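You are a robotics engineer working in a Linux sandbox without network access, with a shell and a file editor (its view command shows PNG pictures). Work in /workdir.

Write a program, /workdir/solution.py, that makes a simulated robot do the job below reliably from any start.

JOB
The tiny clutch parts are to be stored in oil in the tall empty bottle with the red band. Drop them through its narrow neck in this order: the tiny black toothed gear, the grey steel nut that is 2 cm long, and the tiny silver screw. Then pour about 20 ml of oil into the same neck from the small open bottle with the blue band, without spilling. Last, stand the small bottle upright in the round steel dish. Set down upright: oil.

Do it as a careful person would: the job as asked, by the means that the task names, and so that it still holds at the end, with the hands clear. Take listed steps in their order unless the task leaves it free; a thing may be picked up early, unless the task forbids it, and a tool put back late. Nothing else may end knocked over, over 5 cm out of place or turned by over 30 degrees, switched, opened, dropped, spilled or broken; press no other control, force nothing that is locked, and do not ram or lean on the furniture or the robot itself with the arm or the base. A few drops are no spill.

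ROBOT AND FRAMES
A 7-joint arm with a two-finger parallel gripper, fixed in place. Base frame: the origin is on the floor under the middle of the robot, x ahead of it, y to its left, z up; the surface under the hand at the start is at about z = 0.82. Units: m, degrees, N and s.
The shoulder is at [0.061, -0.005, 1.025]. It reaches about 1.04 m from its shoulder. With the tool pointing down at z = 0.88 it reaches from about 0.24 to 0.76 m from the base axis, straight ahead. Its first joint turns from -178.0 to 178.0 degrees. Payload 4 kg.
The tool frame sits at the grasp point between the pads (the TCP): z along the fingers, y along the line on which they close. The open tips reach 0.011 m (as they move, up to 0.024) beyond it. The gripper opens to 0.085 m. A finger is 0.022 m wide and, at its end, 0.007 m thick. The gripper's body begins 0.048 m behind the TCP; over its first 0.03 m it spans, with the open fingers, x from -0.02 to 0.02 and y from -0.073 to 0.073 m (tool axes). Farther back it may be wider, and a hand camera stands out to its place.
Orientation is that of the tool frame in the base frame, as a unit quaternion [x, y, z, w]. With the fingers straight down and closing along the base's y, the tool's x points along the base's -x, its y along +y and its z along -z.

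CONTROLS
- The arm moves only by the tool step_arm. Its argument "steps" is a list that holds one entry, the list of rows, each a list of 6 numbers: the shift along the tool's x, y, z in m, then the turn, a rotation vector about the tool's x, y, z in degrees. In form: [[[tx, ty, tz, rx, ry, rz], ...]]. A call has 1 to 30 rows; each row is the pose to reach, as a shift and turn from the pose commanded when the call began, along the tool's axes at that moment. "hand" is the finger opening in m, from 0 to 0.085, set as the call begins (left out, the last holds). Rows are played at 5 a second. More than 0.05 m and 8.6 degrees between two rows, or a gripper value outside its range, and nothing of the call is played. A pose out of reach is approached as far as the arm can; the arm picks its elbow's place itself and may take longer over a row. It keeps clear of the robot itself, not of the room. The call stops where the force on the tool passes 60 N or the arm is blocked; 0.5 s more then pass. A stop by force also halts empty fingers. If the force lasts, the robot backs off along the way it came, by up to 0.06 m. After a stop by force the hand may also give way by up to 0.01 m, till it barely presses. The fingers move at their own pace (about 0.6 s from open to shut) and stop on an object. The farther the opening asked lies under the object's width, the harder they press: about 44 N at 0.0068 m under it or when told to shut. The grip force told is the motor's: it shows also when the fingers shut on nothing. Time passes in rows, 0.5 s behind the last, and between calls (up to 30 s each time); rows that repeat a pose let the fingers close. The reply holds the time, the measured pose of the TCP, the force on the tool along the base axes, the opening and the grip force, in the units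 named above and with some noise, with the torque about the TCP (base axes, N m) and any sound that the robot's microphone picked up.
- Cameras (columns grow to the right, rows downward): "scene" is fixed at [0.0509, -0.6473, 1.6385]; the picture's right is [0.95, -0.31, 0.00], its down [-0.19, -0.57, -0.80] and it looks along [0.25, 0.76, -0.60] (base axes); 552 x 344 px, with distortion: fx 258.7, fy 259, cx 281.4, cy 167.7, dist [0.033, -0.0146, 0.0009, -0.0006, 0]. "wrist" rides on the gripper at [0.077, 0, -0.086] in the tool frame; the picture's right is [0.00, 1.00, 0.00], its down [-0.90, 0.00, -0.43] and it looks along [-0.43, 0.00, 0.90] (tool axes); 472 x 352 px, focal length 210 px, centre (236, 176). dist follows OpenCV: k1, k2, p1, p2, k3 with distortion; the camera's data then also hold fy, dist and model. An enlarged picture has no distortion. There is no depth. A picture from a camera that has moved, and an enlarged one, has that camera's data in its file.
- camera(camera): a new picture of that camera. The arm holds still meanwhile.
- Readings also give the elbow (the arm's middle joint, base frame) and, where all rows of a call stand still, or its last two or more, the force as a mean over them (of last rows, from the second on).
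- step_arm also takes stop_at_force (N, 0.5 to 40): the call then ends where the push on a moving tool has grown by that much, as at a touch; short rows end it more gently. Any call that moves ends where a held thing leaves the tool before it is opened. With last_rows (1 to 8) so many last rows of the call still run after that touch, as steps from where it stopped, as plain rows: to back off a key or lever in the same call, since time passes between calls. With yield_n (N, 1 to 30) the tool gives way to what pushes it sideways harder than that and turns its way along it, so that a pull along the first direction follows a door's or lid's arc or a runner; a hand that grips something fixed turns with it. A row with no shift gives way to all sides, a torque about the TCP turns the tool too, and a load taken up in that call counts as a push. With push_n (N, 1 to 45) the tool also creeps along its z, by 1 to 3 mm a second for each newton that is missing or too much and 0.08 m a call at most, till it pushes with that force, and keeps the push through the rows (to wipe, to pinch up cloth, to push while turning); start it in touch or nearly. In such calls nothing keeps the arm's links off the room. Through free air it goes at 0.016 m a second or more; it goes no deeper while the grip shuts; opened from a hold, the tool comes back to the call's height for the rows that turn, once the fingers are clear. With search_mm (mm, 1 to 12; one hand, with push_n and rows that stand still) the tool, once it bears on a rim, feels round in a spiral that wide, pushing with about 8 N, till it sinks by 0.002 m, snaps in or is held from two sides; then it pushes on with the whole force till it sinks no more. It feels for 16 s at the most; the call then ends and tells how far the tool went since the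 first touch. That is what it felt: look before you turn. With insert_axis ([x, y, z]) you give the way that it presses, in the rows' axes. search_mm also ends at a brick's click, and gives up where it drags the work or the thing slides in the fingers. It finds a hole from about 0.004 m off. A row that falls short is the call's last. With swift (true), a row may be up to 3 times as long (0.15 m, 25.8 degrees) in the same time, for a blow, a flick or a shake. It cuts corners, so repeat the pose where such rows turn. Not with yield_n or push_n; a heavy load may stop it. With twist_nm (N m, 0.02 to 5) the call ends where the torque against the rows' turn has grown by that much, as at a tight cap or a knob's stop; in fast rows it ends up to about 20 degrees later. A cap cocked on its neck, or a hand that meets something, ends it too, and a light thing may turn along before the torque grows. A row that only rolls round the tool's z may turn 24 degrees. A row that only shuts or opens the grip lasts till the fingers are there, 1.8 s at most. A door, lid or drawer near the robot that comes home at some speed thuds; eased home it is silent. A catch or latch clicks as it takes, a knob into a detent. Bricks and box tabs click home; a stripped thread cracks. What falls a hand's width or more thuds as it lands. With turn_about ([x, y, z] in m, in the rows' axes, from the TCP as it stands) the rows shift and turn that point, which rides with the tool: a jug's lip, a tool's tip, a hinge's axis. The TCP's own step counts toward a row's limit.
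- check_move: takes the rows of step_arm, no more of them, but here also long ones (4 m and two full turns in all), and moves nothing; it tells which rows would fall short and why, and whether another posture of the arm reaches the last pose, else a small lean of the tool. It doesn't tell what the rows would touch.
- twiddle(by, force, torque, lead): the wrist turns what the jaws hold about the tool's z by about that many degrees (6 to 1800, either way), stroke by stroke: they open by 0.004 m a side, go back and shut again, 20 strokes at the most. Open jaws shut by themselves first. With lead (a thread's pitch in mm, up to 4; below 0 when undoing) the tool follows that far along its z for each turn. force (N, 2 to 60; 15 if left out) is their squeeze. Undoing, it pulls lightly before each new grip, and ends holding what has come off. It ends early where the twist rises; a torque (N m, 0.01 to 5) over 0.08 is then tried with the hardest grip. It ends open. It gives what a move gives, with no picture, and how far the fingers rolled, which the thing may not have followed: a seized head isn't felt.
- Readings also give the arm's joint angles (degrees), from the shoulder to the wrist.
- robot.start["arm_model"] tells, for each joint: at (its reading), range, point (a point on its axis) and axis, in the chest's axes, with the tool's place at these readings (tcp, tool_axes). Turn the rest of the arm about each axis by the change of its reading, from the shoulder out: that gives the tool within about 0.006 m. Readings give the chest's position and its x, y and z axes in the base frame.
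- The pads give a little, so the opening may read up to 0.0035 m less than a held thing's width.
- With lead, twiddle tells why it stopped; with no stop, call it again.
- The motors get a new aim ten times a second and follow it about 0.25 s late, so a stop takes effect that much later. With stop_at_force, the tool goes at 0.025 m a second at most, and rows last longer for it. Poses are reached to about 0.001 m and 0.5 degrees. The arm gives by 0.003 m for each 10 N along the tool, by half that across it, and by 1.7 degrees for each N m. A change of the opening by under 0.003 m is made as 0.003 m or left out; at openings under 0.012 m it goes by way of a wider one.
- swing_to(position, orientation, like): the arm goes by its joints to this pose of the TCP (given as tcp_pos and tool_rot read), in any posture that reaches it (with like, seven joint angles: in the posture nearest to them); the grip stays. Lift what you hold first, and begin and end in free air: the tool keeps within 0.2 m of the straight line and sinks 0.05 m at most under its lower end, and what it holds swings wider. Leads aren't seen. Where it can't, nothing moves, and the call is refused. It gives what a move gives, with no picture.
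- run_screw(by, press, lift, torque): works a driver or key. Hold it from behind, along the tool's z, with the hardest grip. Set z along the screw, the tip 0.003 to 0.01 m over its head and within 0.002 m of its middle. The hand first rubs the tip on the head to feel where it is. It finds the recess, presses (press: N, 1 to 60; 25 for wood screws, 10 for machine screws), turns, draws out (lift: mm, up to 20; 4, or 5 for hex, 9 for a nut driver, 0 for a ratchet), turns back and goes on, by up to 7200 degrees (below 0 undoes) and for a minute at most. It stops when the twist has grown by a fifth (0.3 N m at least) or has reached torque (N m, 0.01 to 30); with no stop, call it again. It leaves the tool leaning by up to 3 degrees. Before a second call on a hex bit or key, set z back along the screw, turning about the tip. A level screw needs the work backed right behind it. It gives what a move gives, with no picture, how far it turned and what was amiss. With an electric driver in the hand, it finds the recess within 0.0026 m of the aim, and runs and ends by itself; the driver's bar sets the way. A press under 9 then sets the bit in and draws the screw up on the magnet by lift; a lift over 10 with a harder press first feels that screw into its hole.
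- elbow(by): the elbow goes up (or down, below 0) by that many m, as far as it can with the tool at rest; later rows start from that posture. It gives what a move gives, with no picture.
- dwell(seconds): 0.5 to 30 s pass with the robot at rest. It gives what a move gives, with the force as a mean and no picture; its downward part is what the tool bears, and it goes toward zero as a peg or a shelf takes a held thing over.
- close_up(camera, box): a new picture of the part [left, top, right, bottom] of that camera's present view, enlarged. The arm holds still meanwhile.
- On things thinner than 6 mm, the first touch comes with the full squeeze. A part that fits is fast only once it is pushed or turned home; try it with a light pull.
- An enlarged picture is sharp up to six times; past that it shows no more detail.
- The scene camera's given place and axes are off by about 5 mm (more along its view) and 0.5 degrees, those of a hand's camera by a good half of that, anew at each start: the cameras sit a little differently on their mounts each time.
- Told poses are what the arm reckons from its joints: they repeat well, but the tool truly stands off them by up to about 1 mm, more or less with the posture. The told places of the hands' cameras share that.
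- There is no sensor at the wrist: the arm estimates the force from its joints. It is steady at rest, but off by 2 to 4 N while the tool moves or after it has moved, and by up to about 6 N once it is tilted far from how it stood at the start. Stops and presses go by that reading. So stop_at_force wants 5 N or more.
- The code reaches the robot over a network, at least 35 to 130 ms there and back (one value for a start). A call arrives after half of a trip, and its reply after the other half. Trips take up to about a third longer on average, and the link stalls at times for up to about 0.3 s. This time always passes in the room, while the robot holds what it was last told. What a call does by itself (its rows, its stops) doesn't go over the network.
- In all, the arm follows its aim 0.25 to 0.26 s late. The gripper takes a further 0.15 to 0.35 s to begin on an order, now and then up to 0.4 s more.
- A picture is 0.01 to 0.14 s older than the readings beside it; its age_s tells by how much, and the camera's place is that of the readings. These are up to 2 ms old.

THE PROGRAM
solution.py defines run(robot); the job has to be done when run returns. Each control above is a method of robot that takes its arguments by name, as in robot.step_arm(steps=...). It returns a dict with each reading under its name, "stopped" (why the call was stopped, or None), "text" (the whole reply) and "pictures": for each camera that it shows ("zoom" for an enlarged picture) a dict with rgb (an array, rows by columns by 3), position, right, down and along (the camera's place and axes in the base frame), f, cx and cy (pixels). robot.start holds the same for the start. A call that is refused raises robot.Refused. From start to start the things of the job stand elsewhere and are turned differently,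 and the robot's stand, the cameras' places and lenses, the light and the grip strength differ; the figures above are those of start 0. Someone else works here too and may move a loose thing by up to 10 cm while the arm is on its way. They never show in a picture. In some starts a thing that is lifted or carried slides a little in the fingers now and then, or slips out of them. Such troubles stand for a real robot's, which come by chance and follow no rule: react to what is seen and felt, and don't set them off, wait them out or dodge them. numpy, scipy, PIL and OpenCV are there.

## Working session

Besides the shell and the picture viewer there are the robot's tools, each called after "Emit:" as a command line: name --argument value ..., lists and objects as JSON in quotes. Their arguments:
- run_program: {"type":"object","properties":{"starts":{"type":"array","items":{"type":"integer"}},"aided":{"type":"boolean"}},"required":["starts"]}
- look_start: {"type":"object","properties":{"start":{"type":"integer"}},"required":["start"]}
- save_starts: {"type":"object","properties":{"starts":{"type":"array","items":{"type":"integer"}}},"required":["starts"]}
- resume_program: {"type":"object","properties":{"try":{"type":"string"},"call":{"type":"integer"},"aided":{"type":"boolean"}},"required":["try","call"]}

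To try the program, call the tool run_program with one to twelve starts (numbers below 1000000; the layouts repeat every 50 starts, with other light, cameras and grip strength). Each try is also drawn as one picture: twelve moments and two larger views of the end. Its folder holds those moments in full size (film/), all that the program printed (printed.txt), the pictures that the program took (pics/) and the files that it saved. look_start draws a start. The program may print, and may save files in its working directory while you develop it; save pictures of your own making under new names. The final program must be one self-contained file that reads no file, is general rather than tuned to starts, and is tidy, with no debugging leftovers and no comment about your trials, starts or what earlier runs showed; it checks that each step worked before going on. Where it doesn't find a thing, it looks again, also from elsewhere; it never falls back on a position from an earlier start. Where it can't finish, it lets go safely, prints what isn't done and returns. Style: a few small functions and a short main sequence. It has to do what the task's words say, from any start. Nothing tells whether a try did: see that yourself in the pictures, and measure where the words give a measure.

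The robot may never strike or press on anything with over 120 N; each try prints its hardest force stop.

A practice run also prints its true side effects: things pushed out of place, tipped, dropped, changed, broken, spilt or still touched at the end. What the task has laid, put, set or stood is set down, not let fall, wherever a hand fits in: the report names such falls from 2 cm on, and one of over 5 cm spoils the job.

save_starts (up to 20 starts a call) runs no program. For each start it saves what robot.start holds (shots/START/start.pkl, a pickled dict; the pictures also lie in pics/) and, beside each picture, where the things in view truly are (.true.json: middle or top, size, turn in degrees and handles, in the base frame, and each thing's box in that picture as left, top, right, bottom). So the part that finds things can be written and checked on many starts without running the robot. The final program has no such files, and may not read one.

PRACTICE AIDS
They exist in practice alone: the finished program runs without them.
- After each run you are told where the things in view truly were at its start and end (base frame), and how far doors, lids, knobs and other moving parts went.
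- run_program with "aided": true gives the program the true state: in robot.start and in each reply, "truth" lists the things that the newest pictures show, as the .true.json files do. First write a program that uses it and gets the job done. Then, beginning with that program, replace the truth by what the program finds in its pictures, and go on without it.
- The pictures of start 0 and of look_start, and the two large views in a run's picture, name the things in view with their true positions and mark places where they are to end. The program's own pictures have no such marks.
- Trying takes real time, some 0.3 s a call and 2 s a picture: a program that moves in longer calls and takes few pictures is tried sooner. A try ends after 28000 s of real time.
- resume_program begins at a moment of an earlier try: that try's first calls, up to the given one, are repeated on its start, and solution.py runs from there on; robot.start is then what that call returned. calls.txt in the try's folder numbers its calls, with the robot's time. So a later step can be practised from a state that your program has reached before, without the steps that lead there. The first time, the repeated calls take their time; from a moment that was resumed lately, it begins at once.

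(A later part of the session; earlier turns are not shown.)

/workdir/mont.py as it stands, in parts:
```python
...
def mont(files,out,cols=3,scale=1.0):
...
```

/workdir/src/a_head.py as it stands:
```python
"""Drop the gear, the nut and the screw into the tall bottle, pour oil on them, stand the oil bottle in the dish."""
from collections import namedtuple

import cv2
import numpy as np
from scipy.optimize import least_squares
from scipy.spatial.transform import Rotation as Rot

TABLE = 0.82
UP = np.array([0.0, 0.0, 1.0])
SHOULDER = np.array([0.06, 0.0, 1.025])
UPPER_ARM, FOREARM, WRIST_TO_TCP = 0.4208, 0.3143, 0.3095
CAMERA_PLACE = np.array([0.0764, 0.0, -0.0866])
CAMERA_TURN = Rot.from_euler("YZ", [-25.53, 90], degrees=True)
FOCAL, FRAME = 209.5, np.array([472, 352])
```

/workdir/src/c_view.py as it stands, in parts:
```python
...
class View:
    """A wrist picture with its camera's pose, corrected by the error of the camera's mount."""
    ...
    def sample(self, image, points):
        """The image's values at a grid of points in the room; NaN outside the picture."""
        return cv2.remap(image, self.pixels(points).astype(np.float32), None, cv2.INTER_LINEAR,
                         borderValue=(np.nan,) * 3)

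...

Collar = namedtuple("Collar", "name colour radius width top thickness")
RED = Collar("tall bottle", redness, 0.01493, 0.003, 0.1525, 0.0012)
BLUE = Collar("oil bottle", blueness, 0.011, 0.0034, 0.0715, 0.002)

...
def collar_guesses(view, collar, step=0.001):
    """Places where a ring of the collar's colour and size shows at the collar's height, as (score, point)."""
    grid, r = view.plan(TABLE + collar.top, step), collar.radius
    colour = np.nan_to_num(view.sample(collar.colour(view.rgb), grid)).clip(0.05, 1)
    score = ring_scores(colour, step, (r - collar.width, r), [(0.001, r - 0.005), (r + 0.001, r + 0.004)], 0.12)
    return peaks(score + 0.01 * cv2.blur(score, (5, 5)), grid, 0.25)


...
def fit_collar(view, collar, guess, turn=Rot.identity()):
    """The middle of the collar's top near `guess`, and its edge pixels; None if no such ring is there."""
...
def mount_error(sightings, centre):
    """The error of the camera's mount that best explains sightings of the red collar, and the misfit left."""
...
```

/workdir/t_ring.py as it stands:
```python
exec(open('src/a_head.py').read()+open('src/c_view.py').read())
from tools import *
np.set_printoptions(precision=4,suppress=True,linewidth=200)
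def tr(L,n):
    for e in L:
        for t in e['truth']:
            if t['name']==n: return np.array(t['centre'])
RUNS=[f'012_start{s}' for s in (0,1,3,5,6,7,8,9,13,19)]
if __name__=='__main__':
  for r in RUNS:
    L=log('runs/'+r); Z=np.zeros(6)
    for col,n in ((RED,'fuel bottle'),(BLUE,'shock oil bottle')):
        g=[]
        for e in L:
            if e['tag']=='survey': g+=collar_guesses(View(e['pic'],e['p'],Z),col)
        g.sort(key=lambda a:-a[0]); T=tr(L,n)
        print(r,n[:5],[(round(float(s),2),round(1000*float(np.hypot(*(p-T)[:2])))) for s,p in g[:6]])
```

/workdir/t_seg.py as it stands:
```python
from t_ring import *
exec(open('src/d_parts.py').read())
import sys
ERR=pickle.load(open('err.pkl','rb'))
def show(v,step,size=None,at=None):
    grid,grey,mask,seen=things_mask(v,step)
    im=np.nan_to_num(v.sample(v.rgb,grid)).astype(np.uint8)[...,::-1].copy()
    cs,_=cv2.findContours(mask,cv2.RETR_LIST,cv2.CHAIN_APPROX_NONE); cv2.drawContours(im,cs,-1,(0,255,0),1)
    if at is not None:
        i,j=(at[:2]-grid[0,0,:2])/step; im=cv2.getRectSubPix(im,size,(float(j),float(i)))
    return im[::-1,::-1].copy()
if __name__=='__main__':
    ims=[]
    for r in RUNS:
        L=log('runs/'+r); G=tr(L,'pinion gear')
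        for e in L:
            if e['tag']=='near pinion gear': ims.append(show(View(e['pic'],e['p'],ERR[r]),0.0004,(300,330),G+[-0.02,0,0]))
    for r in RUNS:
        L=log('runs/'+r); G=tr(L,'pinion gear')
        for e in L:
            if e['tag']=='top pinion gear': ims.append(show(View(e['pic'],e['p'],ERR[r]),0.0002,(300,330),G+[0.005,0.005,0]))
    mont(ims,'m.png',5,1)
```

View /workdir/m.png

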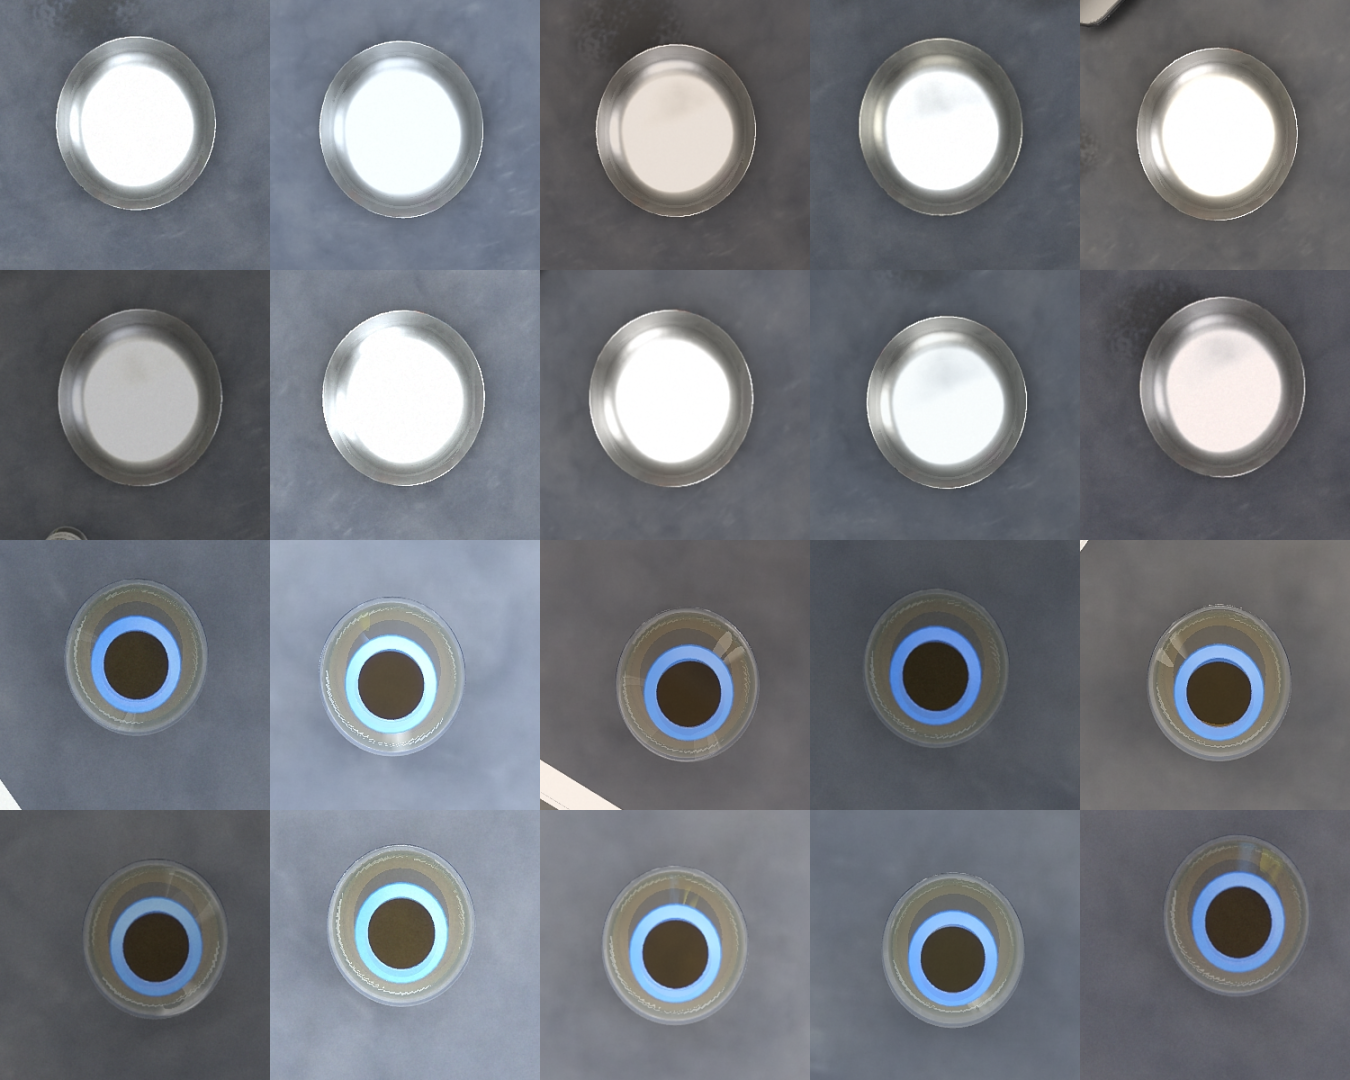

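Emit:
run_program --starts '[10,19,24]' --aided true

```text
start 10: the program ran to its end; ended at 159 s after 122 calls; force stops 0; side effects: none; picture: runs/014_start10/film.png
truly, at the start (base frame, m): fuel bottle middle [0.401, -0.172, 0.904], turned 14.0 degrees; shock oil bottle middle [0.344, 0.355, 0.864], turned -71.0 degrees; steel parts dish middle [0.58, -0.18, 0.832], turned -90.0 degrees
truly, at the end (base frame, m): pinion gear middle [0.568, 0.052, 0.824], turned 5.0 degrees; fuel bottle middle [0.401, -0.172, 0.904], turned 14.0 degrees; clutch nut middle [0.606, 0.027, 0.824], turned -80.0 degrees; clutch screw middle [0.58, -0.045, 0.822], turned -135.0 degrees; shock oil bottle middle [0.344, 0.355, 0.864], turned -71.0 degrees; steel parts dish middle [0.58, -0.18, 0.832], turned -90.0 degrees; clutch shoe middle [0.667, 0.046, 0.822], turned -51.0 degrees; nitro engine middle [0.702, -0.137, 0.865], turned -110.0 degrees; thrust ring middle [0.692, 0.034, 0.821], turned -90.0 degrees; cup washer middle [0.683, 0.051, 0.821], turned -90.0 degrees; clutch shoe middle [0.669, 0.073, 0.822], turned -54.0 degrees; wheel nut middle [0.752, 0.0, 0.85], turned -57.0 degrees; rear foam wheel middle [0.759, 0.004, 0.85], turned -57.0 degrees; clutch bell middle [0.722, 0.058, 0.833], turned -90.0 degrees; flywheel middle [0.695, 0.097, 0.826], turned -54.0 degrees; rear belt pulley middle [0.767, 0.058, 0.852], turned to 1.9 degrees (shut 0.0, open 360.0)
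truly, parts that move: front belt pulley turns from 0 (shut) to 360 (open) degrees: 1.4 at the start, 1.4 to 1.4 on the way, 1.4 at the end; front left suspension arm turns from 0 (shut) to 4 (open) degrees: -0 at the start, -0 to -0 on the way, -0 at the end; tank lid turns from 0 (shut) to 85 (open) degrees: -0 at the start, -0 to -0 on the way, -0 at the end; front left steering knuckle turns from -18 (shut) to 18 (open) degrees: -0 at the start, -0 to -0 on the way, -0 at the end; front left tie rod turns from -20 (shut) to 20 (open) degrees: 0 at the start, 0 to 0 on the way, 0 at the end; rear belt pulley turns from 0 (shut) to 360 (open) degrees: 1.9 at the start, 1.9 to 1.9 on the way, 1.9 at the end; rear left suspension arm turns from 0 (shut) to 4 (open) degrees: -0 at the start, -0 to -0 on the way, -0 at the end; front left axle turns from 0 (shut) to 360 (open) degrees: -1 at the start, -1 to -1 on the way, -1 at the end

start 19: the program ran to its end; ended at 162 s after 122 calls; force stops 0; side effects: none; picture: runs/014_start19/film.png
truly, at the start (base frame, m): fuel bottle middle [0.325, -0.114, 0.904], turned -145.0 degrees; shock oil bottle middle [0.445, 0.24, 0.864], turned 162.0 degrees; steel parts dish middle [0.528, -0.27, 0.832], turned -21.0 degrees; front foam wheel middle [0.566, 0.223, 0.85], turned -57.0 degrees; front left suspension arm middle [0.602, 0.239, 0.841], turned to -0.0 degrees (shut 0.0, open 4.0); front belt pulley middle [0.621, 0.187, 0.842], turned to 1.4 degrees (shut 0.0, open 360.0); exhaust coupler middle [0.605, 0.165, 0.833], turned -90.0 degrees; exhaust coupler middle [0.617, 0.15, 0.833], turned -90.0 degrees; battery box lid middle [0.668, 0.16, 0.86], turned -57.0 degrees; exhaust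 coupler middle [0.631, 0.133, 0.833], turned -90.0 degrees; tank lid middle [0.701, 0.195, 0.877], turned to -0.0 degrees (shut 0.0, open 85.0); clutch shoe middle [0.619, 0.072, 0.822], turned -54.0 degrees; model car middle [0.691, 0.178, 0.88], turned -57.0 degrees; fuel tank middle [0.7, 0.183, 0.861], turned -57.0 degrees; clutch shoe middle [0.617, 0.046, 0.822], turned -51.0 degrees; flywheel middle [0.645, 0.096, 0.826], turned -54.0 degrees
truly, at the end (base frame, m): pinion gear middle [0.529, 0.059, 0.824], turned -27.0 degrees; fuel bottle middle [0.325, -0.114, 0.904], turned -145.0 degrees; clutch nut middle [0.556, 0.0, 0.824], turned 110.0 degrees; clutch screw middle [0.528, -0.028, 0.822], turned -111.0 degrees; shock oil bottle middle [0.445, 0.24, 0.864], turned 162.0 degrees; steel parts dish middle [0.528, -0.27, 0.832], turned -21.0 degrees; clutch shoe middle [0.617, 0.046, 0.822], turned -51.0 degrees; thrust ring middle [0.642, 0.034, 0.821], turned -90.0 degrees; cup washer middle [0.633, 0.051, 0.821], turned -90.0 degrees; clutch shoe middle [0.619, 0.073, 0.822], turned -54.0 degrees; nitro engine middle [0.652, -0.137, 0.865], turned -110.0 degrees; rear foam wheel middle [0.709, 0.004, 0.85], turned -57.0 degrees; clutch bell middle [0.672, 0.058, 0.833], turned -90.0 degrees; flywheel middle [0.645, 0.096, 0.826], turned -54.0 degrees; exhaust coupler middle [0.631, 0.133, 0.833], turned -90.0 degrees; exhaust coupler middle [0.617, 0.15, 0.833], turned -90.0 degrees
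truly, parts that move: front left suspension arm turns from 0 (shut) to 4 (open) degrees: -0 at the start, -0 to -0 on the way, -0 at the end; front belt pulley turns from 0 (shut) to 360 (open) degrees: 1.4 at the start, 1.4 to 1.4 on the way, 1.4 at the end; tank lid turns from 0 (shut) to 85 (open) degrees: -0 at the start, -0 to -0 on the way, -0 at the end; front left steering knuckle turns from -18 (shut) to 18 (open) degrees: -0 at the start, -0 to -0 on the way, -0 at the end; front left tie rod turns from -20 (shut) to 20 (open) degrees: 0 at the start, 0 to 0 on the way, 0 at the end; rear belt pulley turns from 0 (shut) to 360 (open) degrees: 1.9 at the start, 1.9 to 1.9 on the way, 1.9 at the end; rear left suspension arm turns from 0 (shut) to 4 (open) degrees: -0 at the start, -0 to -0 on the way, -0 at the end; front left axle turns from 0 (shut) to 360 (open) degrees: -1 at the start, -1 to -1 on the way, -1 at the end

start 24: the program ran to its end; ended at 165 s after 122 calls; force stops 0; side effects: none; picture: runs/014_start24/film.png
truly, at the start (base frame, m): fuel bottle middle [0.375, -0.157, 0.904], turned -39.0 degrees; shock oil bottle middle [0.523, 0.338, 0.864], turned 70.0 degrees; steel parts dish middle [0.571, -0.363, 0.832], turned 172.0 degrees
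truly, at the end (base frame, m): pinion gear middle [0.651, -0.054, 0.824], turned -97.0 degrees; fuel bottle middle [0.375, -0.157, 0.904], turned -39.0 degrees; clutch nut middle [0.572, -0.052, 0.824], turned -91.0 degrees; clutch screw middle [0.574, -0.088, 0.822], turned -139.0 degrees; shock oil bottle middle [0.523, 0.338, 0.864], turned 70.0 degrees; steel parts dish middle [0.571, -0.363, 0.832], turned 172.0 degrees; clutch shoe middle [0.667, -0.004, 0.822], turned -51.0 degrees; nitro engine middle [0.702, -0.187, 0.865], turned -110.0 degrees; thrust ring middle [0.692, -0.016, 0.821], turned -90.0 degrees; cup washer middle [0.683, 0.001, 0.821], turned -90.0 degrees; clutch shoe middle [0.669, 0.023, 0.822], turned -54.0 degrees; wheel nut middle [0.752, -0.05, 0.85], turned -57.0 degrees; rear foam wheel middle [0.759, -0.046, 0.85], turned -57.0 degrees; clutch bell middle [0.722, 0.008, 0.833], turned -90.0 degrees; flywheel middle [0.695, 0.046, 0.826], turned -54.0 degrees; rear belt pulley middle [0.767, 0.007, 0.852], turned to 1.9 degrees (shut 0.0, open 360.0)
truly, parts that move: front belt pulley turns from 0 (shut) to 360 (open) degrees: 1.4 at the start, 1.4 to 1.4 on the way, 1.4 at the end; front left suspension arm turns from 0 (shut) to 4 (open) degrees: -0 at the start, -0 to -0 on the way, -0 at the end; tank lid turns from 0 (shut) to 85 (open) degrees: -0 at the start, -0 to -0 on the way, -0 at the end; front left steering knuckle turns from -18 (shut) to 18 (open) degrees: -0 at the start, -0 to -0 on the way, -0 at the end; front left tie rod turns from -20 (shut) to 20 (open) degrees: 0 at the start, 0 to 0 on the way, 0 at the end; rear belt pulley turns from 0 (shut) to 360 (open) degrees: 1.9 at the start, 1.9 to 1.9 on the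 way, 1.9 at the end; front left axle turns from 0 (shut) to 360 (open) degrees: -1 at the start, -1 to -1 on the way, -1 at the end
```

```bash
cd /workdir && cat runs/014_start{10,19,24}/log.txt | grep -v swing | tr -d '\n' | sed 's/clutch //g; s/pinion //g; s/\(gear\|nut\|screw\) (/\n\1 (/g' | cut -c1-150; python3 - <<'E'
from t_seg import *
ims=[]
for s in (10,19,24):
    L=log(f'runs/014_start{s}')
    for e in L:
        if e['tag'].startswith('top'):
            T=[t for t in e['truth'] if t['name']==e['tag'][4:]]
            if T: ims.append(show(View(e['pic'],e['p'],ERR.get(f'012_start{s}',np.zeros(6))),0.0002,(170,170),np.array(T[0]['centre'])))
mont(ims,'m.png',9,1)
E
```

```text
gear ([0.654, 0.089, 0.824], -90.0, 0)  grip 10 0.0087  held 0.0087 ([0.653, 0.089, 0.873], -90.0, 2)
gear ([0.591, 0.058, 0.824], -58.0, 0)  grip -58.0 0.0087  held 0.0087 ([0.59, 0.058, 0.874], -58.0, 0)
gear ([0.568, 0.052, 0.824], 5.0, 0)
nut ([0.669, 0.105, 0.83], -80.0, 0)  grip 10 0.0084  held 0.0084 ([0.669, 0.105, 0.881], -80.0, 0)
nut ([0.576, 0.02, 0.83], -65.0, 0)  grip -65.0 0.0084  held 0.0084 ([0.576, 0.02, 0.88], -65.0, 0)
nut ([0.606, 0.027, 0.824], -80.0, 100)
screw ([0.58, 0.116, 0.822], -90.0, 12)  grip 0 0.0087  held 0.0087 ([0.58, 0.116, 0.871], -90.0, 12)
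screw ([0.598, -0.029, 0.822], -84.0, 61)  grip 6.0 0.0084  held 0.0084 ([0.598, -0.028, 0.873], -84.0, 60)
gear ([0.604, 0.089, 0.824], -90.0, 0)  grip 10 0.0084  held 0.0084 ([0.604, 0.089, 0.874], -90.0, 1)
gear ([0.544, 0.06, 0.824], -11.0, 0)  grip -11.0 0.0088  held 0.0088 ([0.544, 0.06, 0.875], -11.0, 1)
gear ([0.529, 0.059, 0.824], -27.0, 0)
nut ([0.619, 0.104, 0.83], -80.0, 0)  grip 10 0.0084  held 0.0084 ([0.618, 0.104, 0.88], -80.0, 1)
nut ([0.527, 0.012, 0.83], -77.0, 0)  grip -77.0 0.0084  held 0.0084 ([0.527, 0.013, 0.88], -77.0, 1)
nut ([0.556, 0.0, 0.824], 110.0, 100)
screw ([0.53, 0.116, 0.822], -90.0, 12)  grip 0 0.0088  held 0.0088 ([0.53, 0.116, 0.871], -90.0, 11)
screw ([0.542, -0.051, 0.822], -101.0, 61)  grip -11.0 0.0084  held 0.0084 ([0.541, -0.051, 0.873], -101.0, 60)
gear ([0.654, 0.039, 0.824], -90.0, 0)  grip 10 0.0083  held 0.0083 ([0.654, 0.039, 0.872], -91.0, 1)
gear ([0.597, 0.0, 0.824], -95.0, 0)  grip 85.0 0.0  held 0.0 ([0.597, 0.0, 0.824], -95.0, 0)
gear ([0.651, -0.054, 0.824], -97.0, 0)
nut ([0.669, 0.054, 0.83], -80.0, 0)  grip 10 0.0083  held 0.0083 ([0.669, 0.054, 0.88], -80.0, 1)
nut ([0.598, -0.04, 0.83], -99.0, 0)  grip 81.0 0.0083  held 0.0083 ([0.598, -0.04, 0.881], -99.0, 0)
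nut ([0.572, -0.052, 0.824], -91.0, 100)
screw ([0.58, 0.066, 0.822], -90.0, 12)  grip 0 0.009  held 0.009 ([0.58, 0.065, 0.872], -90.0, 5)
screw ([0.568, -0.093, 0.822], -137.0, 61)  grip -47.0 0.009  held 0.009 ([0.568, -0.093, 0.874], -137.0, 61)
screw ([0.574, -0.088, 0.822], -139.0, 168)
```

View /workdir/m.png

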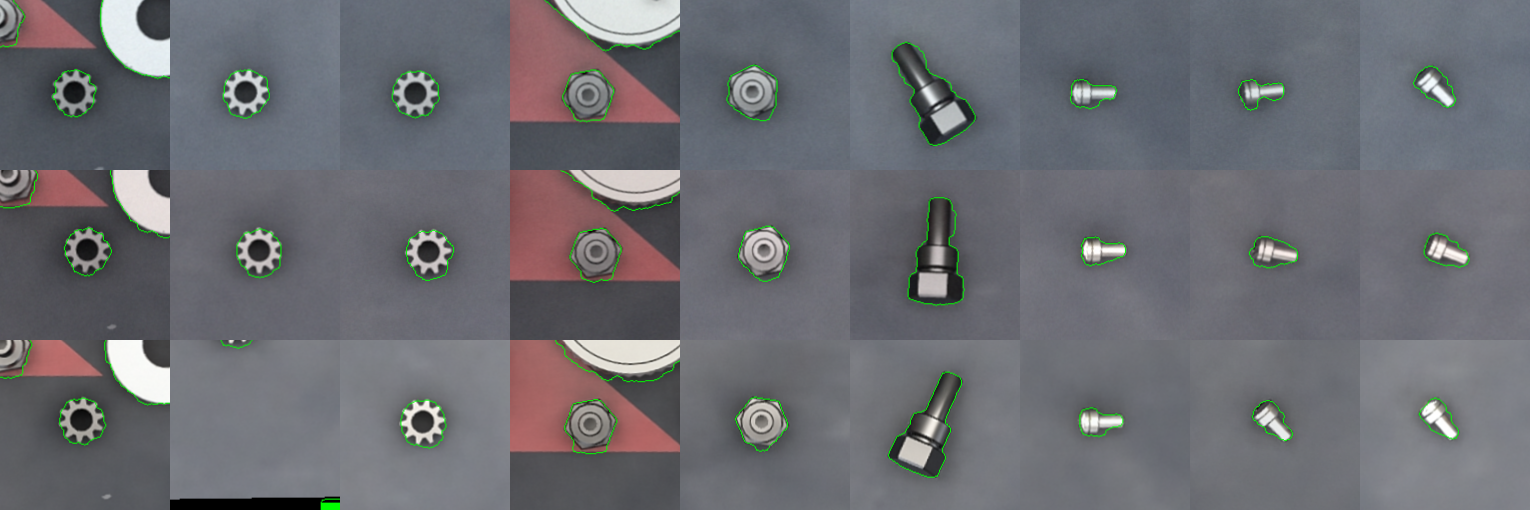

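```bash
cd /workdir
cat > src/b_arm.py <<'E'


class Trouble(Exception):
    """A step did not work."""


# ---------------------------------------------------------------- poses

class Pose(namedtuple("Pose", "point heading pitch")):
    """The TCP's place, with the fingers pointing along `heading` and `pitch` degrees down, the camera on top."""

    @property
    def turn(self):
        return Rot.from_euler("ZYZ", [self.heading, 90 + self.pitch, 180], degrees=True)

    def shifted(self, by):
        return self._replace(point=self.point + by)

    def at_height(self, z):
        return self._replace(point=np.r_[self.point[:2], z])

    def backed(self, by):
        return self.shifted(self.turn.apply([0, 0, -by]))


def bringing(offset, target, heading, pitch):
    """The pose that brings a point of the tool frame to the target."""
    pose = Pose(np.array(target), heading, pitch)
    return pose.shifted(-pose.turn.apply(offset))


def toward(heading):
    return np.array([np.cos(np.radians(heading)), np.sin(np.radians(heading)), 0.0])


def bearing(point):
    return np.degrees(np.arctan2(point[1] - SHOULDER[1], point[0] - SHOULDER[0]))


def apart(a, b):
    return np.hypot(a[0] - b[0], a[1] - b[1])


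def joints(pose):
    """The joint angles that reach the pose with the elbow up."""
    wrist = pose.backed(WRIST_TO_TCP).point - SHOULDER
    bend = np.arccos(np.clip((wrist @ wrist - UPPER_ARM ** 2 - FOREARM ** 2) / (2 * UPPER_ARM * FOREARM), -1, 1))
    swing = np.arctan2(wrist[1], wrist[0])
    lean = (np.arctan2(np.hypot(*wrist[:2]), wrist[2])
            - np.arctan2(FOREARM * np.sin(bend), UPPER_ARM + FOREARM * np.cos(bend)))
    hand = (Rot.from_euler("ZY", [swing, lean + bend]).inv() * pose.turn * Rot.from_euler("z", np.pi)).as_euler("ZYZ")
    return np.degrees([swing, lean, 0, bend, -hand[0], hand[1], -hand[2]])


def reachable(*poses):
    for pose in poses:
        angles = joints(pose)
        if (np.abs(angles) > [120, 120, 1, 138, 155, 114, 160]).any() or angles[3] < 14 or angles[5] < 12:
            return False
        if apart(pose.backed(WRIST_TO_TCP).point, SHOULDER) < 0.08:
            return False
    return True
E
cat > t_reach.py <<'E'
exec(open('src/a_head.py').read()+open('src/b_arm.py').read())
np.set_printoptions(precision=0,suppress=True,linewidth=200)
def pour(N,az,th,PHI=40,GH=0.035):
    t=np.radians(PHI); axis=np.array([np.cos(t),0,-np.sin(t)]); out=np.array([np.sin(t),0,np.cos(t)])
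    return bringing((0.088-GH)*axis+0.0075*out,N+[0,0,0.005+0.018*max(0,np.cos(np.radians(th)))],az,PHI+th)
if __name__=='__main__':
  for r in (0.16,0.24,0.32,0.4,0.46,0.52,0.58):
    N=np.array([0.06+r,0,0.988])
    print('pour r',r,[(d,int(joints(pour(N,d,98))[5]),'ok' if reachable(*[pour(N,d,t) for t in (30,50,70,85,98)]) else '-') for d in (0,20,40,60,80,100,120)])
  for r in (0.14,0.2,0.26,0.32,0.4,0.5,0.6,0.7):
    G=np.array([0.06+r,0,0.855])
    print('grasp r',r,[d for d in range(0,170,10) if reachable(Pose(G,d,40),Pose(G,d,40).backed(0.06),*[Pose(G,d,40).at_height(z) for z in (0.92,1.0,1.08)],Pose(G,d,40).backed(0.06).at_height(1.08))])
E
python3 t_reach.py
```

```text
pour r 0.16 [(0, 94, '-'), (20, 93, '-'), (40, 91, '-'), (60, 88, '-'), (80, 85, 'ok'), (100, 81, 'ok'), (120, 79, '-')]
pour r 0.24 [(0, 99, '-'), (20, 98, '-'), (40, 95, 'ok'), (60, 90, 'ok'), (80, 84, 'ok'), (100, 76, 'ok'), (120, 69, 'ok')]
pour r 0.32 [(0, 106, 'ok'), (20, 105, 'ok'), (40, 100, 'ok'), (60, 93, 'ok'), (80, 84, 'ok'), (100, 74, 'ok'), (120, 63, 'ok')]
pour r 0.4 [(0, 116, '-'), (20, 113, 'ok'), (40, 107, 'ok'), (60, 98, 'ok'), (80, 87, 'ok'), (100, 74, 'ok'), (120, 60, 'ok')]
pour r 0.46 [(0, 125, '-'), (20, 122, '-'), (40, 114, '-'), (60, 103, 'ok'), (80, 90, 'ok'), (100, 75, 'ok'), (120, 60, 'ok')]
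pour r 0.52 [(0, 141, '-'), (20, 136, '-'), (40, 124, '-'), (60, 109, 'ok'), (80, 93, 'ok'), (100, 77, 'ok'), (120, 60, 'ok')]
pour r 0.58 [(0, 152, '-'), (20, 149, '-'), (40, 141, '-'), (60, 119, '-'), (80, 99, 'ok'), (100, 80, 'ok'), (120, 61, 'ok')]
grasp r 0.14 []
grasp r 0.2 []
grasp r 0.26 []
grasp r 0.32 [90, 100, 110]
grasp r 0.4 [60, 70, 80, 90, 100, 110]
grasp r 0.5 [40, 50, 60, 70, 80, 90, 100]
grasp r 0.6 [20, 30, 40, 50, 60, 70, 80, 90]
grasp r 0.7 [10, 20, 30, 40, 50, 60, 70]
```

```bash
cd /workdir && python3 - <<'E'
from t_reach import *
for r in (0.2,0.26):
  G=np.array([0.06+r,0,0.855])
  for d in (70,85,100):
    print(r,d,*[joints(p) for p in (Pose(G,d,40),Pose(G,d,40).backed(0.06),Pose(G,d,40).at_height(1.0),Pose(G,d,40).at_height(1.08))])
E
```

```text
0.2 70 [-62.  35.   0. 143. -47.  51. 178.] [-69.  28.   0. 136. -35.  62. 168.] [-62.   7.   0. 133. -35.  80. 151.] [-62.  -2.   0. 124. -35.  95. 141.]
0.2 85 [-53.  36.   0. 135. -38.  57. 173.] [-58.  31.   0. 128. -30.  68. 166.] [-53.  12.   0. 127. -31.  84. 154.] [-53.   4.   0. 118. -31.  98. 145.]
0.2 100 [-44.  38.   0. 128. -31.  62. 170.] [-48.  34.   0. 120. -25.  73. 166.] [-44.  17.   0. 120. -27.  87. 156.] [-44.   9.   0. 112. -27. 102. 149.]
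0.26 70 [-51.  36.   0. 137. -54.  54. 172.] [-58.  30.   0. 131. -42.  63. 163.] [-51.  11.   0. 128. -42.  77. 145.] [-51.   3.   0. 119. -41.  90. 134.]
0.26 85 [-45.  38.   0. 128. -43.  60. 167.] [-50.  33.   0. 121. -35.  70. 161.] [-45.  17.   0. 120. -37.  82. 148.] [-45.   9.   0. 112. -36.  95. 138.]
0.26 100 [-38.  40.   0. 119. -34.  66. 165.] [-42.  37.   0. 112. -29.  76. 161.] [-38.  22.   0. 112. -31.  88. 151.] [-38.  15.   0. 104. -32. 101. 143.]
```

```bash
cd /workdir && python3 - <<'E'
from t_reach import *
for PH in (40,45,49):
  print('PHI',PH)
  for r in (0.16,0.2,0.26,0.32,0.4,0.5):
    G=np.array([0.06+r,0,0.855])
    print('  grasp',r,[(d,*[int(x) for x in np.abs(joints(Pose(G,d,PH))[[3,4,6]])]) for d in (40,60,80,100,120)])
  for r in (0.16,0.24,0.32,0.4,0.46,0.52,0.58):
    N=np.array([0.06+r,0,0.988])
    print('  pour r',r,[d for d in range(0,140,10) if reachable(*[pour(N,d,t,PH) for t in (0,30,50,70,85,98)])])
E
```

```text
PHI 40
  grasp 0.16 [(40, 161, 61, 154), (60, 150, 45, 173), (80, 141, 35, 177), (100, 132, 27, 173), (120, 125, 19, 173)]
  grasp 0.2 [(40, 161, 77, 150), (60, 148, 54, 175), (80, 137, 40, 174), (100, 127, 30, 170), (120, 119, 22, 170)]
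  grasp 0.26 [(40, 158, 91, 158), (60, 143, 63, 178), (80, 130, 46, 168), (100, 119, 34, 164), (120, 109, 24, 165)]
  grasp 0.32 [(40, 151, 98, 170), (60, 136, 68, 170), (80, 122, 49, 161), (100, 109, 36, 159), (120, 98, 26, 160)]
  grasp 0.4 [(40, 140, 101, 174), (60, 125, 71, 159), (80, 110, 51, 152), (100, 95, 38, 151), (120, 82, 28, 154)]
  grasp 0.5 [(40, 124, 99, 158), (60, 109, 70, 145), (80, 92, 51, 140), (100, 74, 40, 140), (120, 55, 31, 144)]
  pour r 0.16 []
  pour r 0.24 [70, 80, 90, 100, 110]
  pour r 0.32 [60, 70, 80, 90, 100, 110, 120, 130]
  pour r 0.4 [40, 50, 60, 70, 80, 90, 100, 110, 120, 130]
  pour r 0.46 [50, 60, 70, 80, 90, 100, 110, 120, 130]
  pour r 0.52 [60, 70, 80, 90, 100, 110]
  pour r 0.58 [70, 80, 90, 100]
PHI 45
  grasp 0.16 [(40, 163, 64, 157), (60, 152, 47, 176), (80, 143, 36, 175), (100, 135, 27, 171), (120, 128, 19, 171)]
  grasp 0.2 [(40, 162, 80, 156), (60, 150, 55, 179), (80, 139, 41, 171), (100, 130, 30, 168), (120, 122, 21, 168)]
  grasp 0.26 [(40, 157, 92, 166), (60, 144, 64, 173), (80, 132, 46, 164), (100, 121, 33, 162), (120, 112, 24, 164)]
  grasp 0.32 [(40, 150, 98, 178), (60, 136, 67, 165), (80, 123, 48, 158), (100, 111, 35, 156), (120, 101, 25, 159)]
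  grasp 0.4 [(40, 139, 99, 166), (60, 125, 68, 153), (80, 111, 49, 148), (100, 97, 36, 148), (120, 85, 26, 153)]
  grasp 0.5 [(40, 122, 93, 148), (60, 108, 65, 138), (80, 92, 48, 136), (100, 76, 37, 138), (120, 59, 28, 143)]
  pour r 0.16 [80]
  pour r 0.24 [70, 80, 90, 100, 110]
  pour r 0.32 [50, 60, 70, 80, 90, 100, 110, 120, 130]
  pour r 0.4 [40, 50, 60, 70, 80, 90, 100, 110, 120, 130]
  pour r 0.46 [50, 60, 70, 80, 90, 100, 110, 120, 130]
  pour r 0.52 [60, 70, 80, 90, 100, 110, 120]
  pour r 0.58 [70, 80, 90, 100, 110]
PHI 49
  grasp 0.16 [(40, 164, 66, 161), (60, 153, 48, 179), (80, 144, 36, 172), (100, 137, 27, 170), (120, 130, 19, 170)]
  grasp 0.2 [(40, 162, 81, 163), (60, 150, 56, 176), (80, 140, 41, 168), (100, 131, 30, 166), (120, 124, 21, 167)]
  grasp 0.26 [(40, 157, 92, 174), (60, 144, 63, 168), (80, 133, 45, 161), (100, 123, 33, 160), (120, 114, 23, 162)]
  grasp 0.32 [(40, 149, 96, 173), (60, 136, 66, 159), (80, 124, 47, 154), (100, 113, 34, 154), (120, 103, 24, 158)]
  grasp 0.4 [(40, 137, 95, 158), (60, 125, 66, 148), (80, 111, 47, 144), (100, 99, 35, 146), (120, 87, 25, 152)]
  grasp 0.5 [(40, 120, 87, 140), (60, 108, 61, 133), (80, 93, 46, 133), (100, 78, 35, 136), (120, 62, 26, 143)]
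  pour r 0.16 [80, 90, 100]
  pour r 0.24 [70, 80, 90, 100, 110]
  pour r 0.32 [50, 60, 70, 80, 90, 100, 110, 120, 130]
  pour r 0.4 [50, 60, 70, 80, 90, 100, 110, 120, 130]
  pour r 0.46 [60, 70, 80, 90, 100, 110, 120, 130]
  pour r 0.52 [70, 80, 90, 100, 110, 120]
  pour r 0.58 [80, 90, 100, 110]
```

```bash
cd /workdir && python3 - <<'E'
s=open('src/b_arm.py').read()
s=s.replace("[120, 120, 1, 138, 155, 114, 160]","[120, 120, 1, 138, 150, 114, 170]")
s+='''

def between(start, goal, count):
    return [Pose(*(a + (b - a) * k / count for a, b in zip(start, goal))) for k in range(1, count + 1)]


def swept(start, goal):
    """Poses on an arc about the shoulder."""
    poses = []
    for k, pose in enumerate(between(start, goal, 6), 1):
        reach, angle = (np.interp(k, [0, 6], [f(start.point), f(goal.point)])
                        for f in (lambda point: apart(point, SHOULDER), bearing))
        poses.append(pose._replace(point=SHOULDER + reach * toward(angle)).at_height(pose.point[2]))
    return poses


def lifted(pose, z):
    """The pose raised to z, leaning outward as far as the arm's reach asks."""
    options = [pose.at_height(max(z, pose.point[2]))._replace(pitch=pose.pitch - lean) for lean in (0, 7, 14, 21, 28)]
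    return next(filter(reachable, options), options[0]) if pose.pitch > 60 else options[0]


# ---------------------------------------------------------------- room for the hand

def tip_reach(opening):
    return np.interp(opening, [0.016, 0.04, 0.06, 0.085], [0.024, 0.0225, 0.019, 0.011])


def hand_balls(pose, opening):
    """Centres and radii of balls that cover the fingers, the hand and the forearm."""
    y, z = opening / 2, tip_reach(opening)
    half = [(x, y + 0.0035, z - 0.0035, 0.0035) for x in (-0.0075, 0, 0.0075)]
    half += [(x, y + 0.009, z - 0.012, 0.005) for x in (-0.004, 0.004)]
    half += [(0, y + 0.01, z - 0.035, 0.012), (0, 0.042 + y / 3, -0.055, 0.019), (0, 0, -0.09, 0.042),
             (0.08, 0.02, -0.1, 0.026), (-0.038, 0.012, -0.1, 0.025), (0.05, 0.02, -0.16, 0.036),
             (0, 0, -0.16, 0.047), (0, 0, -0.21, 0.05), (0, 0, -0.26, 0.055), (0, 0, -WRIST_TO_TCP, 0.06)]
    balls = np.vstack([half, np.array(half) * [1, -1, 1, 1]])
    swing, lean = np.radians(joints(pose)[:2])
    elbow = SHOULDER + UPPER_ARM * Rot.from_euler("ZY", [swing, lean]).apply(UP)
    forearm = np.linspace(pose.backed(WRIST_TO_TCP).point, elbow, 5)
    return np.vstack([pose.point + pose.turn.apply(balls[:, :3]), forearm]), np.r_[balls[:, 3], [0.06] * 5]


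def room(pose, opening, bottles):
    """The least gap between the arm and the bottles, given as {collar: place}."""
    centres, radii = hand_balls(pose, opening)
    gaps = [np.hypot(np.maximum(np.hypot(*(centres - place)[:, :2].T) - radius, 0),
                     np.maximum(centres[:, 2] - TABLE - top, 0)) - radii
            for collar, place in bottles.items() for radius, top in collar.outline]
    return np.min(gaps, initial=1.0)


# ---------------------------------------------------------------- the arm

class Arm:
    """The arm with its gripper and camera, and what it knows of the places of the bottles."""

    def __init__(self, robot):
        self.robot, self.reply = robot, robot.start
        self.error, self.bottles, self.carrying = np.zeros(6), {}, False

    @property
    def pose(self):
        point, axes = np.array(self.reply["tcp_pos"]), Rot.from_quat(self.reply["tool_rot"]).as_matrix().T
        heading = np.degrees(np.arctan2(axes[1][1], axes[1][0])) + 90
        heading = (heading - bearing(point) + 180) % 360 - 180 + bearing(point)
        return Pose(point, heading, np.degrees(np.arctan2(-axes[2][2], axes[2] @ toward(heading))))

    @property
    def width(self):
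        return self.reply["width"]

    def swing(self, pose):
        self.reply = self.robot.swing_to(position=pose.point.tolist(), orientation=pose.turn.as_quat().tolist(),
                                         like=joints(pose).tolist())

    def move(self, *goals, step=0.04, turn=7.0, **options):
        """Go through the goals on straight lines; tell whether the last was reached."""
        poses = [self.pose]
        for goal in goals:
            angle = np.degrees((poses[-1].turn.inv() * goal.turn).magnitude())
            angle = max(angle, np.hypot(goal.heading - poses[-1].heading, goal.pitch - poses[-1].pitch))
            poses += between(poses[-1], goal, int(max(np.linalg.norm(goal.point - poses[-1].point) / step, angle / turn)) + 1)
        for first in range(1, len(poses), 29):
            part, here = poses[first:first + 29], self.pose.point
            back = Rot.from_quat(self.reply["tool_rot"]).inv()
            rows = [[*back.apply(p.point - here), *(back * p.turn).as_rotvec(degrees=True)] for p in part + part[-1:]]
            self.reply = self.robot.step_arm(steps=[np.array(rows).tolist()], **options)
            if self.reply["stopped"] or np.linalg.norm(self.pose.point - part[-1].point) > 0.005:
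                return False
        return True

    def go(self, *goals, **options):
        """Move through free air."""
        if not self.move(*goals, **options) and not self.move(goals[-1], **options):
            raise Trouble("the arm did not get where it was sent")

    def travel(self, goal, **options):
        """Go to the goal by a way above the bottles."""
        start, height = self.pose, CARRY_HEIGHT if self.carrying else SAFE_HEIGHT
        if apart(start.point, goal.point) > 0.03 or abs(start.heading - goal.heading) > 10 or min(start.point[2], goal.point[2]) > height - 0.01:
            if start.point[2] < height - 0.01:
                self.go(start.at_height(min(start.point[2] + 0.06, height)), lifted(start, height), **options)
            self.go(*swept(self.pose, lifted(goal, height)), **options)
        if np.linalg.norm(self.pose.point - goal.point) > 0.003:
            self.go(goal.at_height(min(goal.point[2] + 0.06, self.pose.point[2])), goal, **options)

    def grip(self, opening):
        self.reply = self.robot.step_arm(steps=[[[0.0] * 6] * 5], hand=opening)
        return self.width

    def look(self, point, zoom):
        """An enlarged picture about the point."""
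        local = CAMERA_TURN.inv().apply(self.pose.turn.inv().apply(point - self.pose.point) - CAMERA_PLACE)
        size = np.ceil(FRAME / zoom)
        corner = np.clip(np.round(FRAME / 2 + FOCAL * local[:2] / local[2] - size / 2), 0, FRAME - size)
        reply = self.robot.close_up(camera="wrist", box=np.r_[corner, corner + size].astype(int).tolist())
        return View(reply["pictures"]["zoom"], self.pose.point, self.error)
'''
open('src/b_arm.py','w').write(s)
s=open('src/c_view.py').read()
s=s.replace('top thickness")','top thickness outline")').replace('0.1525, 0.0012)','0.1525, 0.0012, ((0.034, 0.115), (0.026, 0.135), (0.015, 0.168)))').replace('0.0715, 0.002)','0.0715, 0.002, ((0.019, 0.06), (0.011, 0.088)))')
open('src/c_view.py','w').write(s)
open('src/a_head.py','a').write('SAFE_HEIGHT, CARRY_HEIGHT = TABLE + 0.23, TABLE + 0.245\n')
E
cat > dev_hook.py <<'E'


# ================= practice harness (not part of the final program)
import pickle, traceback, builtins, inspect
LOG, OUT, TR = [], [], {}
def say(*a):
    OUT.append(' '.join(np.array2string(np.array(x),precision=4,suppress_small=True,max_line_width=200) if isinstance(x,np.ndarray) else (f'{x:.4g}' if isinstance(x,float) else str(x)) for x in a))
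def where():
    return '<'.join(f.function for f in inspect.stack(0)[2:8] if f.function not in ('call','look','move','go','run','<genexpr>','<listcomp>','<lambda>'))
class Spy:
    def __init__(s, robot):
        s.r=robot; s.start=robot.start; s.Refused=robot.Refused; s.last=robot.start; s.n=0; s.tag=''
        for t in robot.start.get('truth',[]): TR[t['name']]=t
    def __getattr__(s, name):
        def call(**kw):
            s.n+=1
            r=getattr(s.r,name)(**kw)
            if 'tcp_pos' in r: s.last=r
            if r.get('stopped'): say('  STOP',s.n,where(),r['stopped'][:70],r.get('tcp_pos'))
            if r.get('heard'): say('  heard',s.n,r['heard'])
            for t in r.get('truth',[]) if r.get('pictures') else []:
                o=TR.get(t['name'])
                if o and t['name'] in ('fuel bottle','shock oil bottle','steel parts dish','pinion gear','clutch nut','clutch screw') and max(t['centre'][2],o['centre'][2])<0.906 and abs(t['centre'][2]-o['centre'][2])<0.008 and apart(o['centre'],t['centre'])>0.003: say('  MOVED',s.n,t['name'],o['centre'],t['centre'])
                TR[t['name']]=t
            if r.get('pictures'):
                LOG.append(dict(tag=s.tag or where(),n=s.n,pic=list(r['pictures'].values())[0],truth=r.get('truth',[]),p=np.array(s.last['tcp_pos']),q=s.last['tool_rot'],clock=s.last['clock'],width=s.last['width'],joints=s.last['joint angles'],error=ARM[0].error.copy() if ARM else None))
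            return r
        return call
ARM=[]
_init=Arm.__init__
def _spy_init(self,robot): _init(self,robot); ARM[:]=[self]
Arm.__init__=_spy_init
_run=globals().get('dev_main') or run
def run(robot):
    spy=Spy(robot)
    try: _run(spy)
    except Exception: say(traceback.format_exc())
    finally:
        say('end',spy.n,spy.last['clock'])
        pickle.dump(LOG,open('log.pkl','wb')); open('log.txt','w').write('\n'.join(OUT)+'\n')
E
cat > build.py <<'E'
import sys,glob,re
core=''.join(open(f).read() for f in sorted(glob.glob('src/*.py')))
if len(sys.argv)>1 and sys.argv[1]=='final':
    core=''.join(l for l in core.splitlines(True) if not l.rstrip().endswith('#DEV'))
else:
    core+=''.join('\n\n'+open(f).read() for f in sys.argv[1:])+open('dev_hook.py').read()
open('solution.py','w').write(core); compile(core,'solution.py','exec'); print(len(core.splitlines()),'lines')
E
cat > exp_pour.py <<'E'
PHI,GH=42,0.035
SPILL=False
def xy(n): return np.array(TR[n]['centre'][:2]+[TABLE])
def side_pose(point,bottles,prefer=None):
    best=None
    for d in range(-120,121,10):
        p=Pose(point,bearing(point)+d,PHI)
        if reachable(p,p.backed(0.06),p.at_height(CARRY_HEIGHT),p.backed(0.06).at_height(CARRY_HEIGHT)):
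            s=min(min(room(q,0.056,bottles) for q in (p,p.backed(0.03),p.backed(0.06))),0.035)-0.0001*abs(d)-(0.005 if prefer and d*prefer<0 else 0)
            if best is None or s>best[0]: best=(s,p,d)
    say('side',best[0],best[2]); return best[1],best[2]
def pour_pose(N,az,th,back=0.003,extra=0):
    t=np.radians(PHI); axis=np.array([np.cos(t),0,-np.sin(t)]); out=np.array([np.sin(t),0,np.cos(t)])
    return bringing((0.088-GH)*axis+0.0075*out,N-back*toward(az)+[0,0,extra+0.006+0.018*max(0,np.cos(np.radians(th)))],az,PHI+th)
def dev_main(robot):
    a=Arm(robot); F,S,D=xy('fuel bottle'),xy('shock oil bottle'),xy('steel parts dish')
    def snap(tag,P,k):
        robot.tag=tag; v=a.look(P,k); t=TR['shock oil bottle']; say(tag,a.reply['clock'],a.width,'inhand',1000*a.pose.turn.inv().apply(np.array(t['centre'])-a.pose.point).round(4),'tilt',t['tilt'],a.pose.pitch-PHI); return v
    a.swing(bringing(CAMERA_PLACE,F,bearing(F),90).at_height(1.15)); C=F+RED.top*UP; sights=[]
    for d,off,z in ((0,0,1.15),(80,0,1.06),(80,0.07,1.06),(0,0.07,1.15),(-80,0.07,1.06),(-80,0,1.06)):
        a.go(Pose(F-off*toward(bearing(F)+d),bearing(F)+d,90).at_height(z)); robot.tag='calib'; v=a.look(C,4)
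        sights.append((v,fit_collar(v,RED,max(collar_guesses(v,RED),key=lambda g:g[0])[1])[1]))
    a.error,res=mount_error(sights,C); say('cal',a.error*1000,res)
    a.travel(bringing(CAMERA_PLACE,S,bearing(S),90).at_height(1.05)); snap('top',S+0.06*UP,6); S=xy('shock oil bottle')
    G,d=side_pose(S+GH*UP,{RED:F}); pre=G.backed(0.06)
    a.grip(0.056); a.swing(pre.at_height(CARRY_HEIGHT)); a.go(pre); say(np.array(a.reply['joint angles']),joints(pre).round()); snap('pre',S+0.05*UP,3)
    a.go(G,step=0.015); a.grip(0.0); a.carrying=True; mid=lambda: a.pose.point+a.pose.turn.apply([0.015,0,-0.013])
    snap('gripped',mid(),3); a.go(G.shifted(0.03*UP),step=0.01); snap('lift',mid(),3)
    side=np.sign(d); kw=dict(step=0.025,turn=5)
    def level(tag):
        a.travel(Pose(D+0.245*UP,bearing(D)+60*side,PHI),**kw); robot.dwell(seconds=1); snap(tag+' dish',mid(),3)
        a.travel(Pose(F+0.245*UP-0.15*toward(az),az,PHI),**kw); robot.dwell(seconds=1); snap(tag+' mat',mid(),3); snap(tag+' neck',C,4)
    az=bearing(F)+85*side
    level('level0'); N=xy('fuel bottle')+0.168*UP
    if SPILL: N=N+0.08*toward(az-90*side)
    a.go(pour_pose(N,az,0,0.03,0.06),pour_pose(N,az,40,0.003,0.02),**kw); snap('t40',mid(),3); snap('t40 neck',C,3); say(np.array(a.reply['joint angles']))
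    th=60; seen=None
    while th<100:
        a.go(*[pour_pose(N,az,t) for t in ((50,60) if th==60 else (th,))],step=0.01,turn=2)
        v=snap(f'p{th}',a.pose.point+a.pose.turn.apply([0.036,0,-0.024]),3)
        t=np.radians(PHI); axis=a.pose.turn.apply([np.cos(t),0,-np.sin(t)]); out=a.pose.turn.apply([np.sin(t),0,np.cos(t)])
        P=a.pose.point+(0.083-GH)*axis+0.007*out
        c=v.sample(v.rgb,P+np.linspace(-0.002,0.002,9)[None,:,None]*np.cross(axis,out)).mean((0,1)); y=(c[0]-c[2])/(c[0]+30); say('    amber',float(y))
        if seen is None and y>0.25: seen=th
        if seen is not None and th>=seen+7: break
        th+=1 if th>=68 else 2
    for k in range(3): robot.dwell(seconds=1.5); snap(f'hold{k}',a.pose.point+a.pose.turn.apply([0.036,0,-0.024]),3)
    say(np.array(a.reply['joint angles']))
    a.go(pour_pose(N,az,70),pour_pose(N,az,55),pour_pose(N,az,40,0.003,0.02),pour_pose(N,az,0,0.03,0.06),step=0.02,turn=4)
    level('level1'); D=xy('steel parts dish')
    P,d=side_pose(D+(0.004+GH)*UP,{RED:F},side)
    a.travel(P.shifted(0.012*UP),**kw); say(np.array(a.reply['joint angles'])); a.move(P.shifted(-0.01*UP),step=0.002,stop_at_force=6); snap('set',mid(),3)
    a.grip(0.056); a.carrying=False; a.go(a.pose.backed(0.06),step=0.015); snap('after',D+0.05*UP,3)
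    a.travel(bringing(CAMERA_PLACE,D,bearing(D),90).at_height(1.05)); snap('top1',D+0.06*UP,6)
E
python3 build.py exp_pour.py
```

```text
437 lines
```

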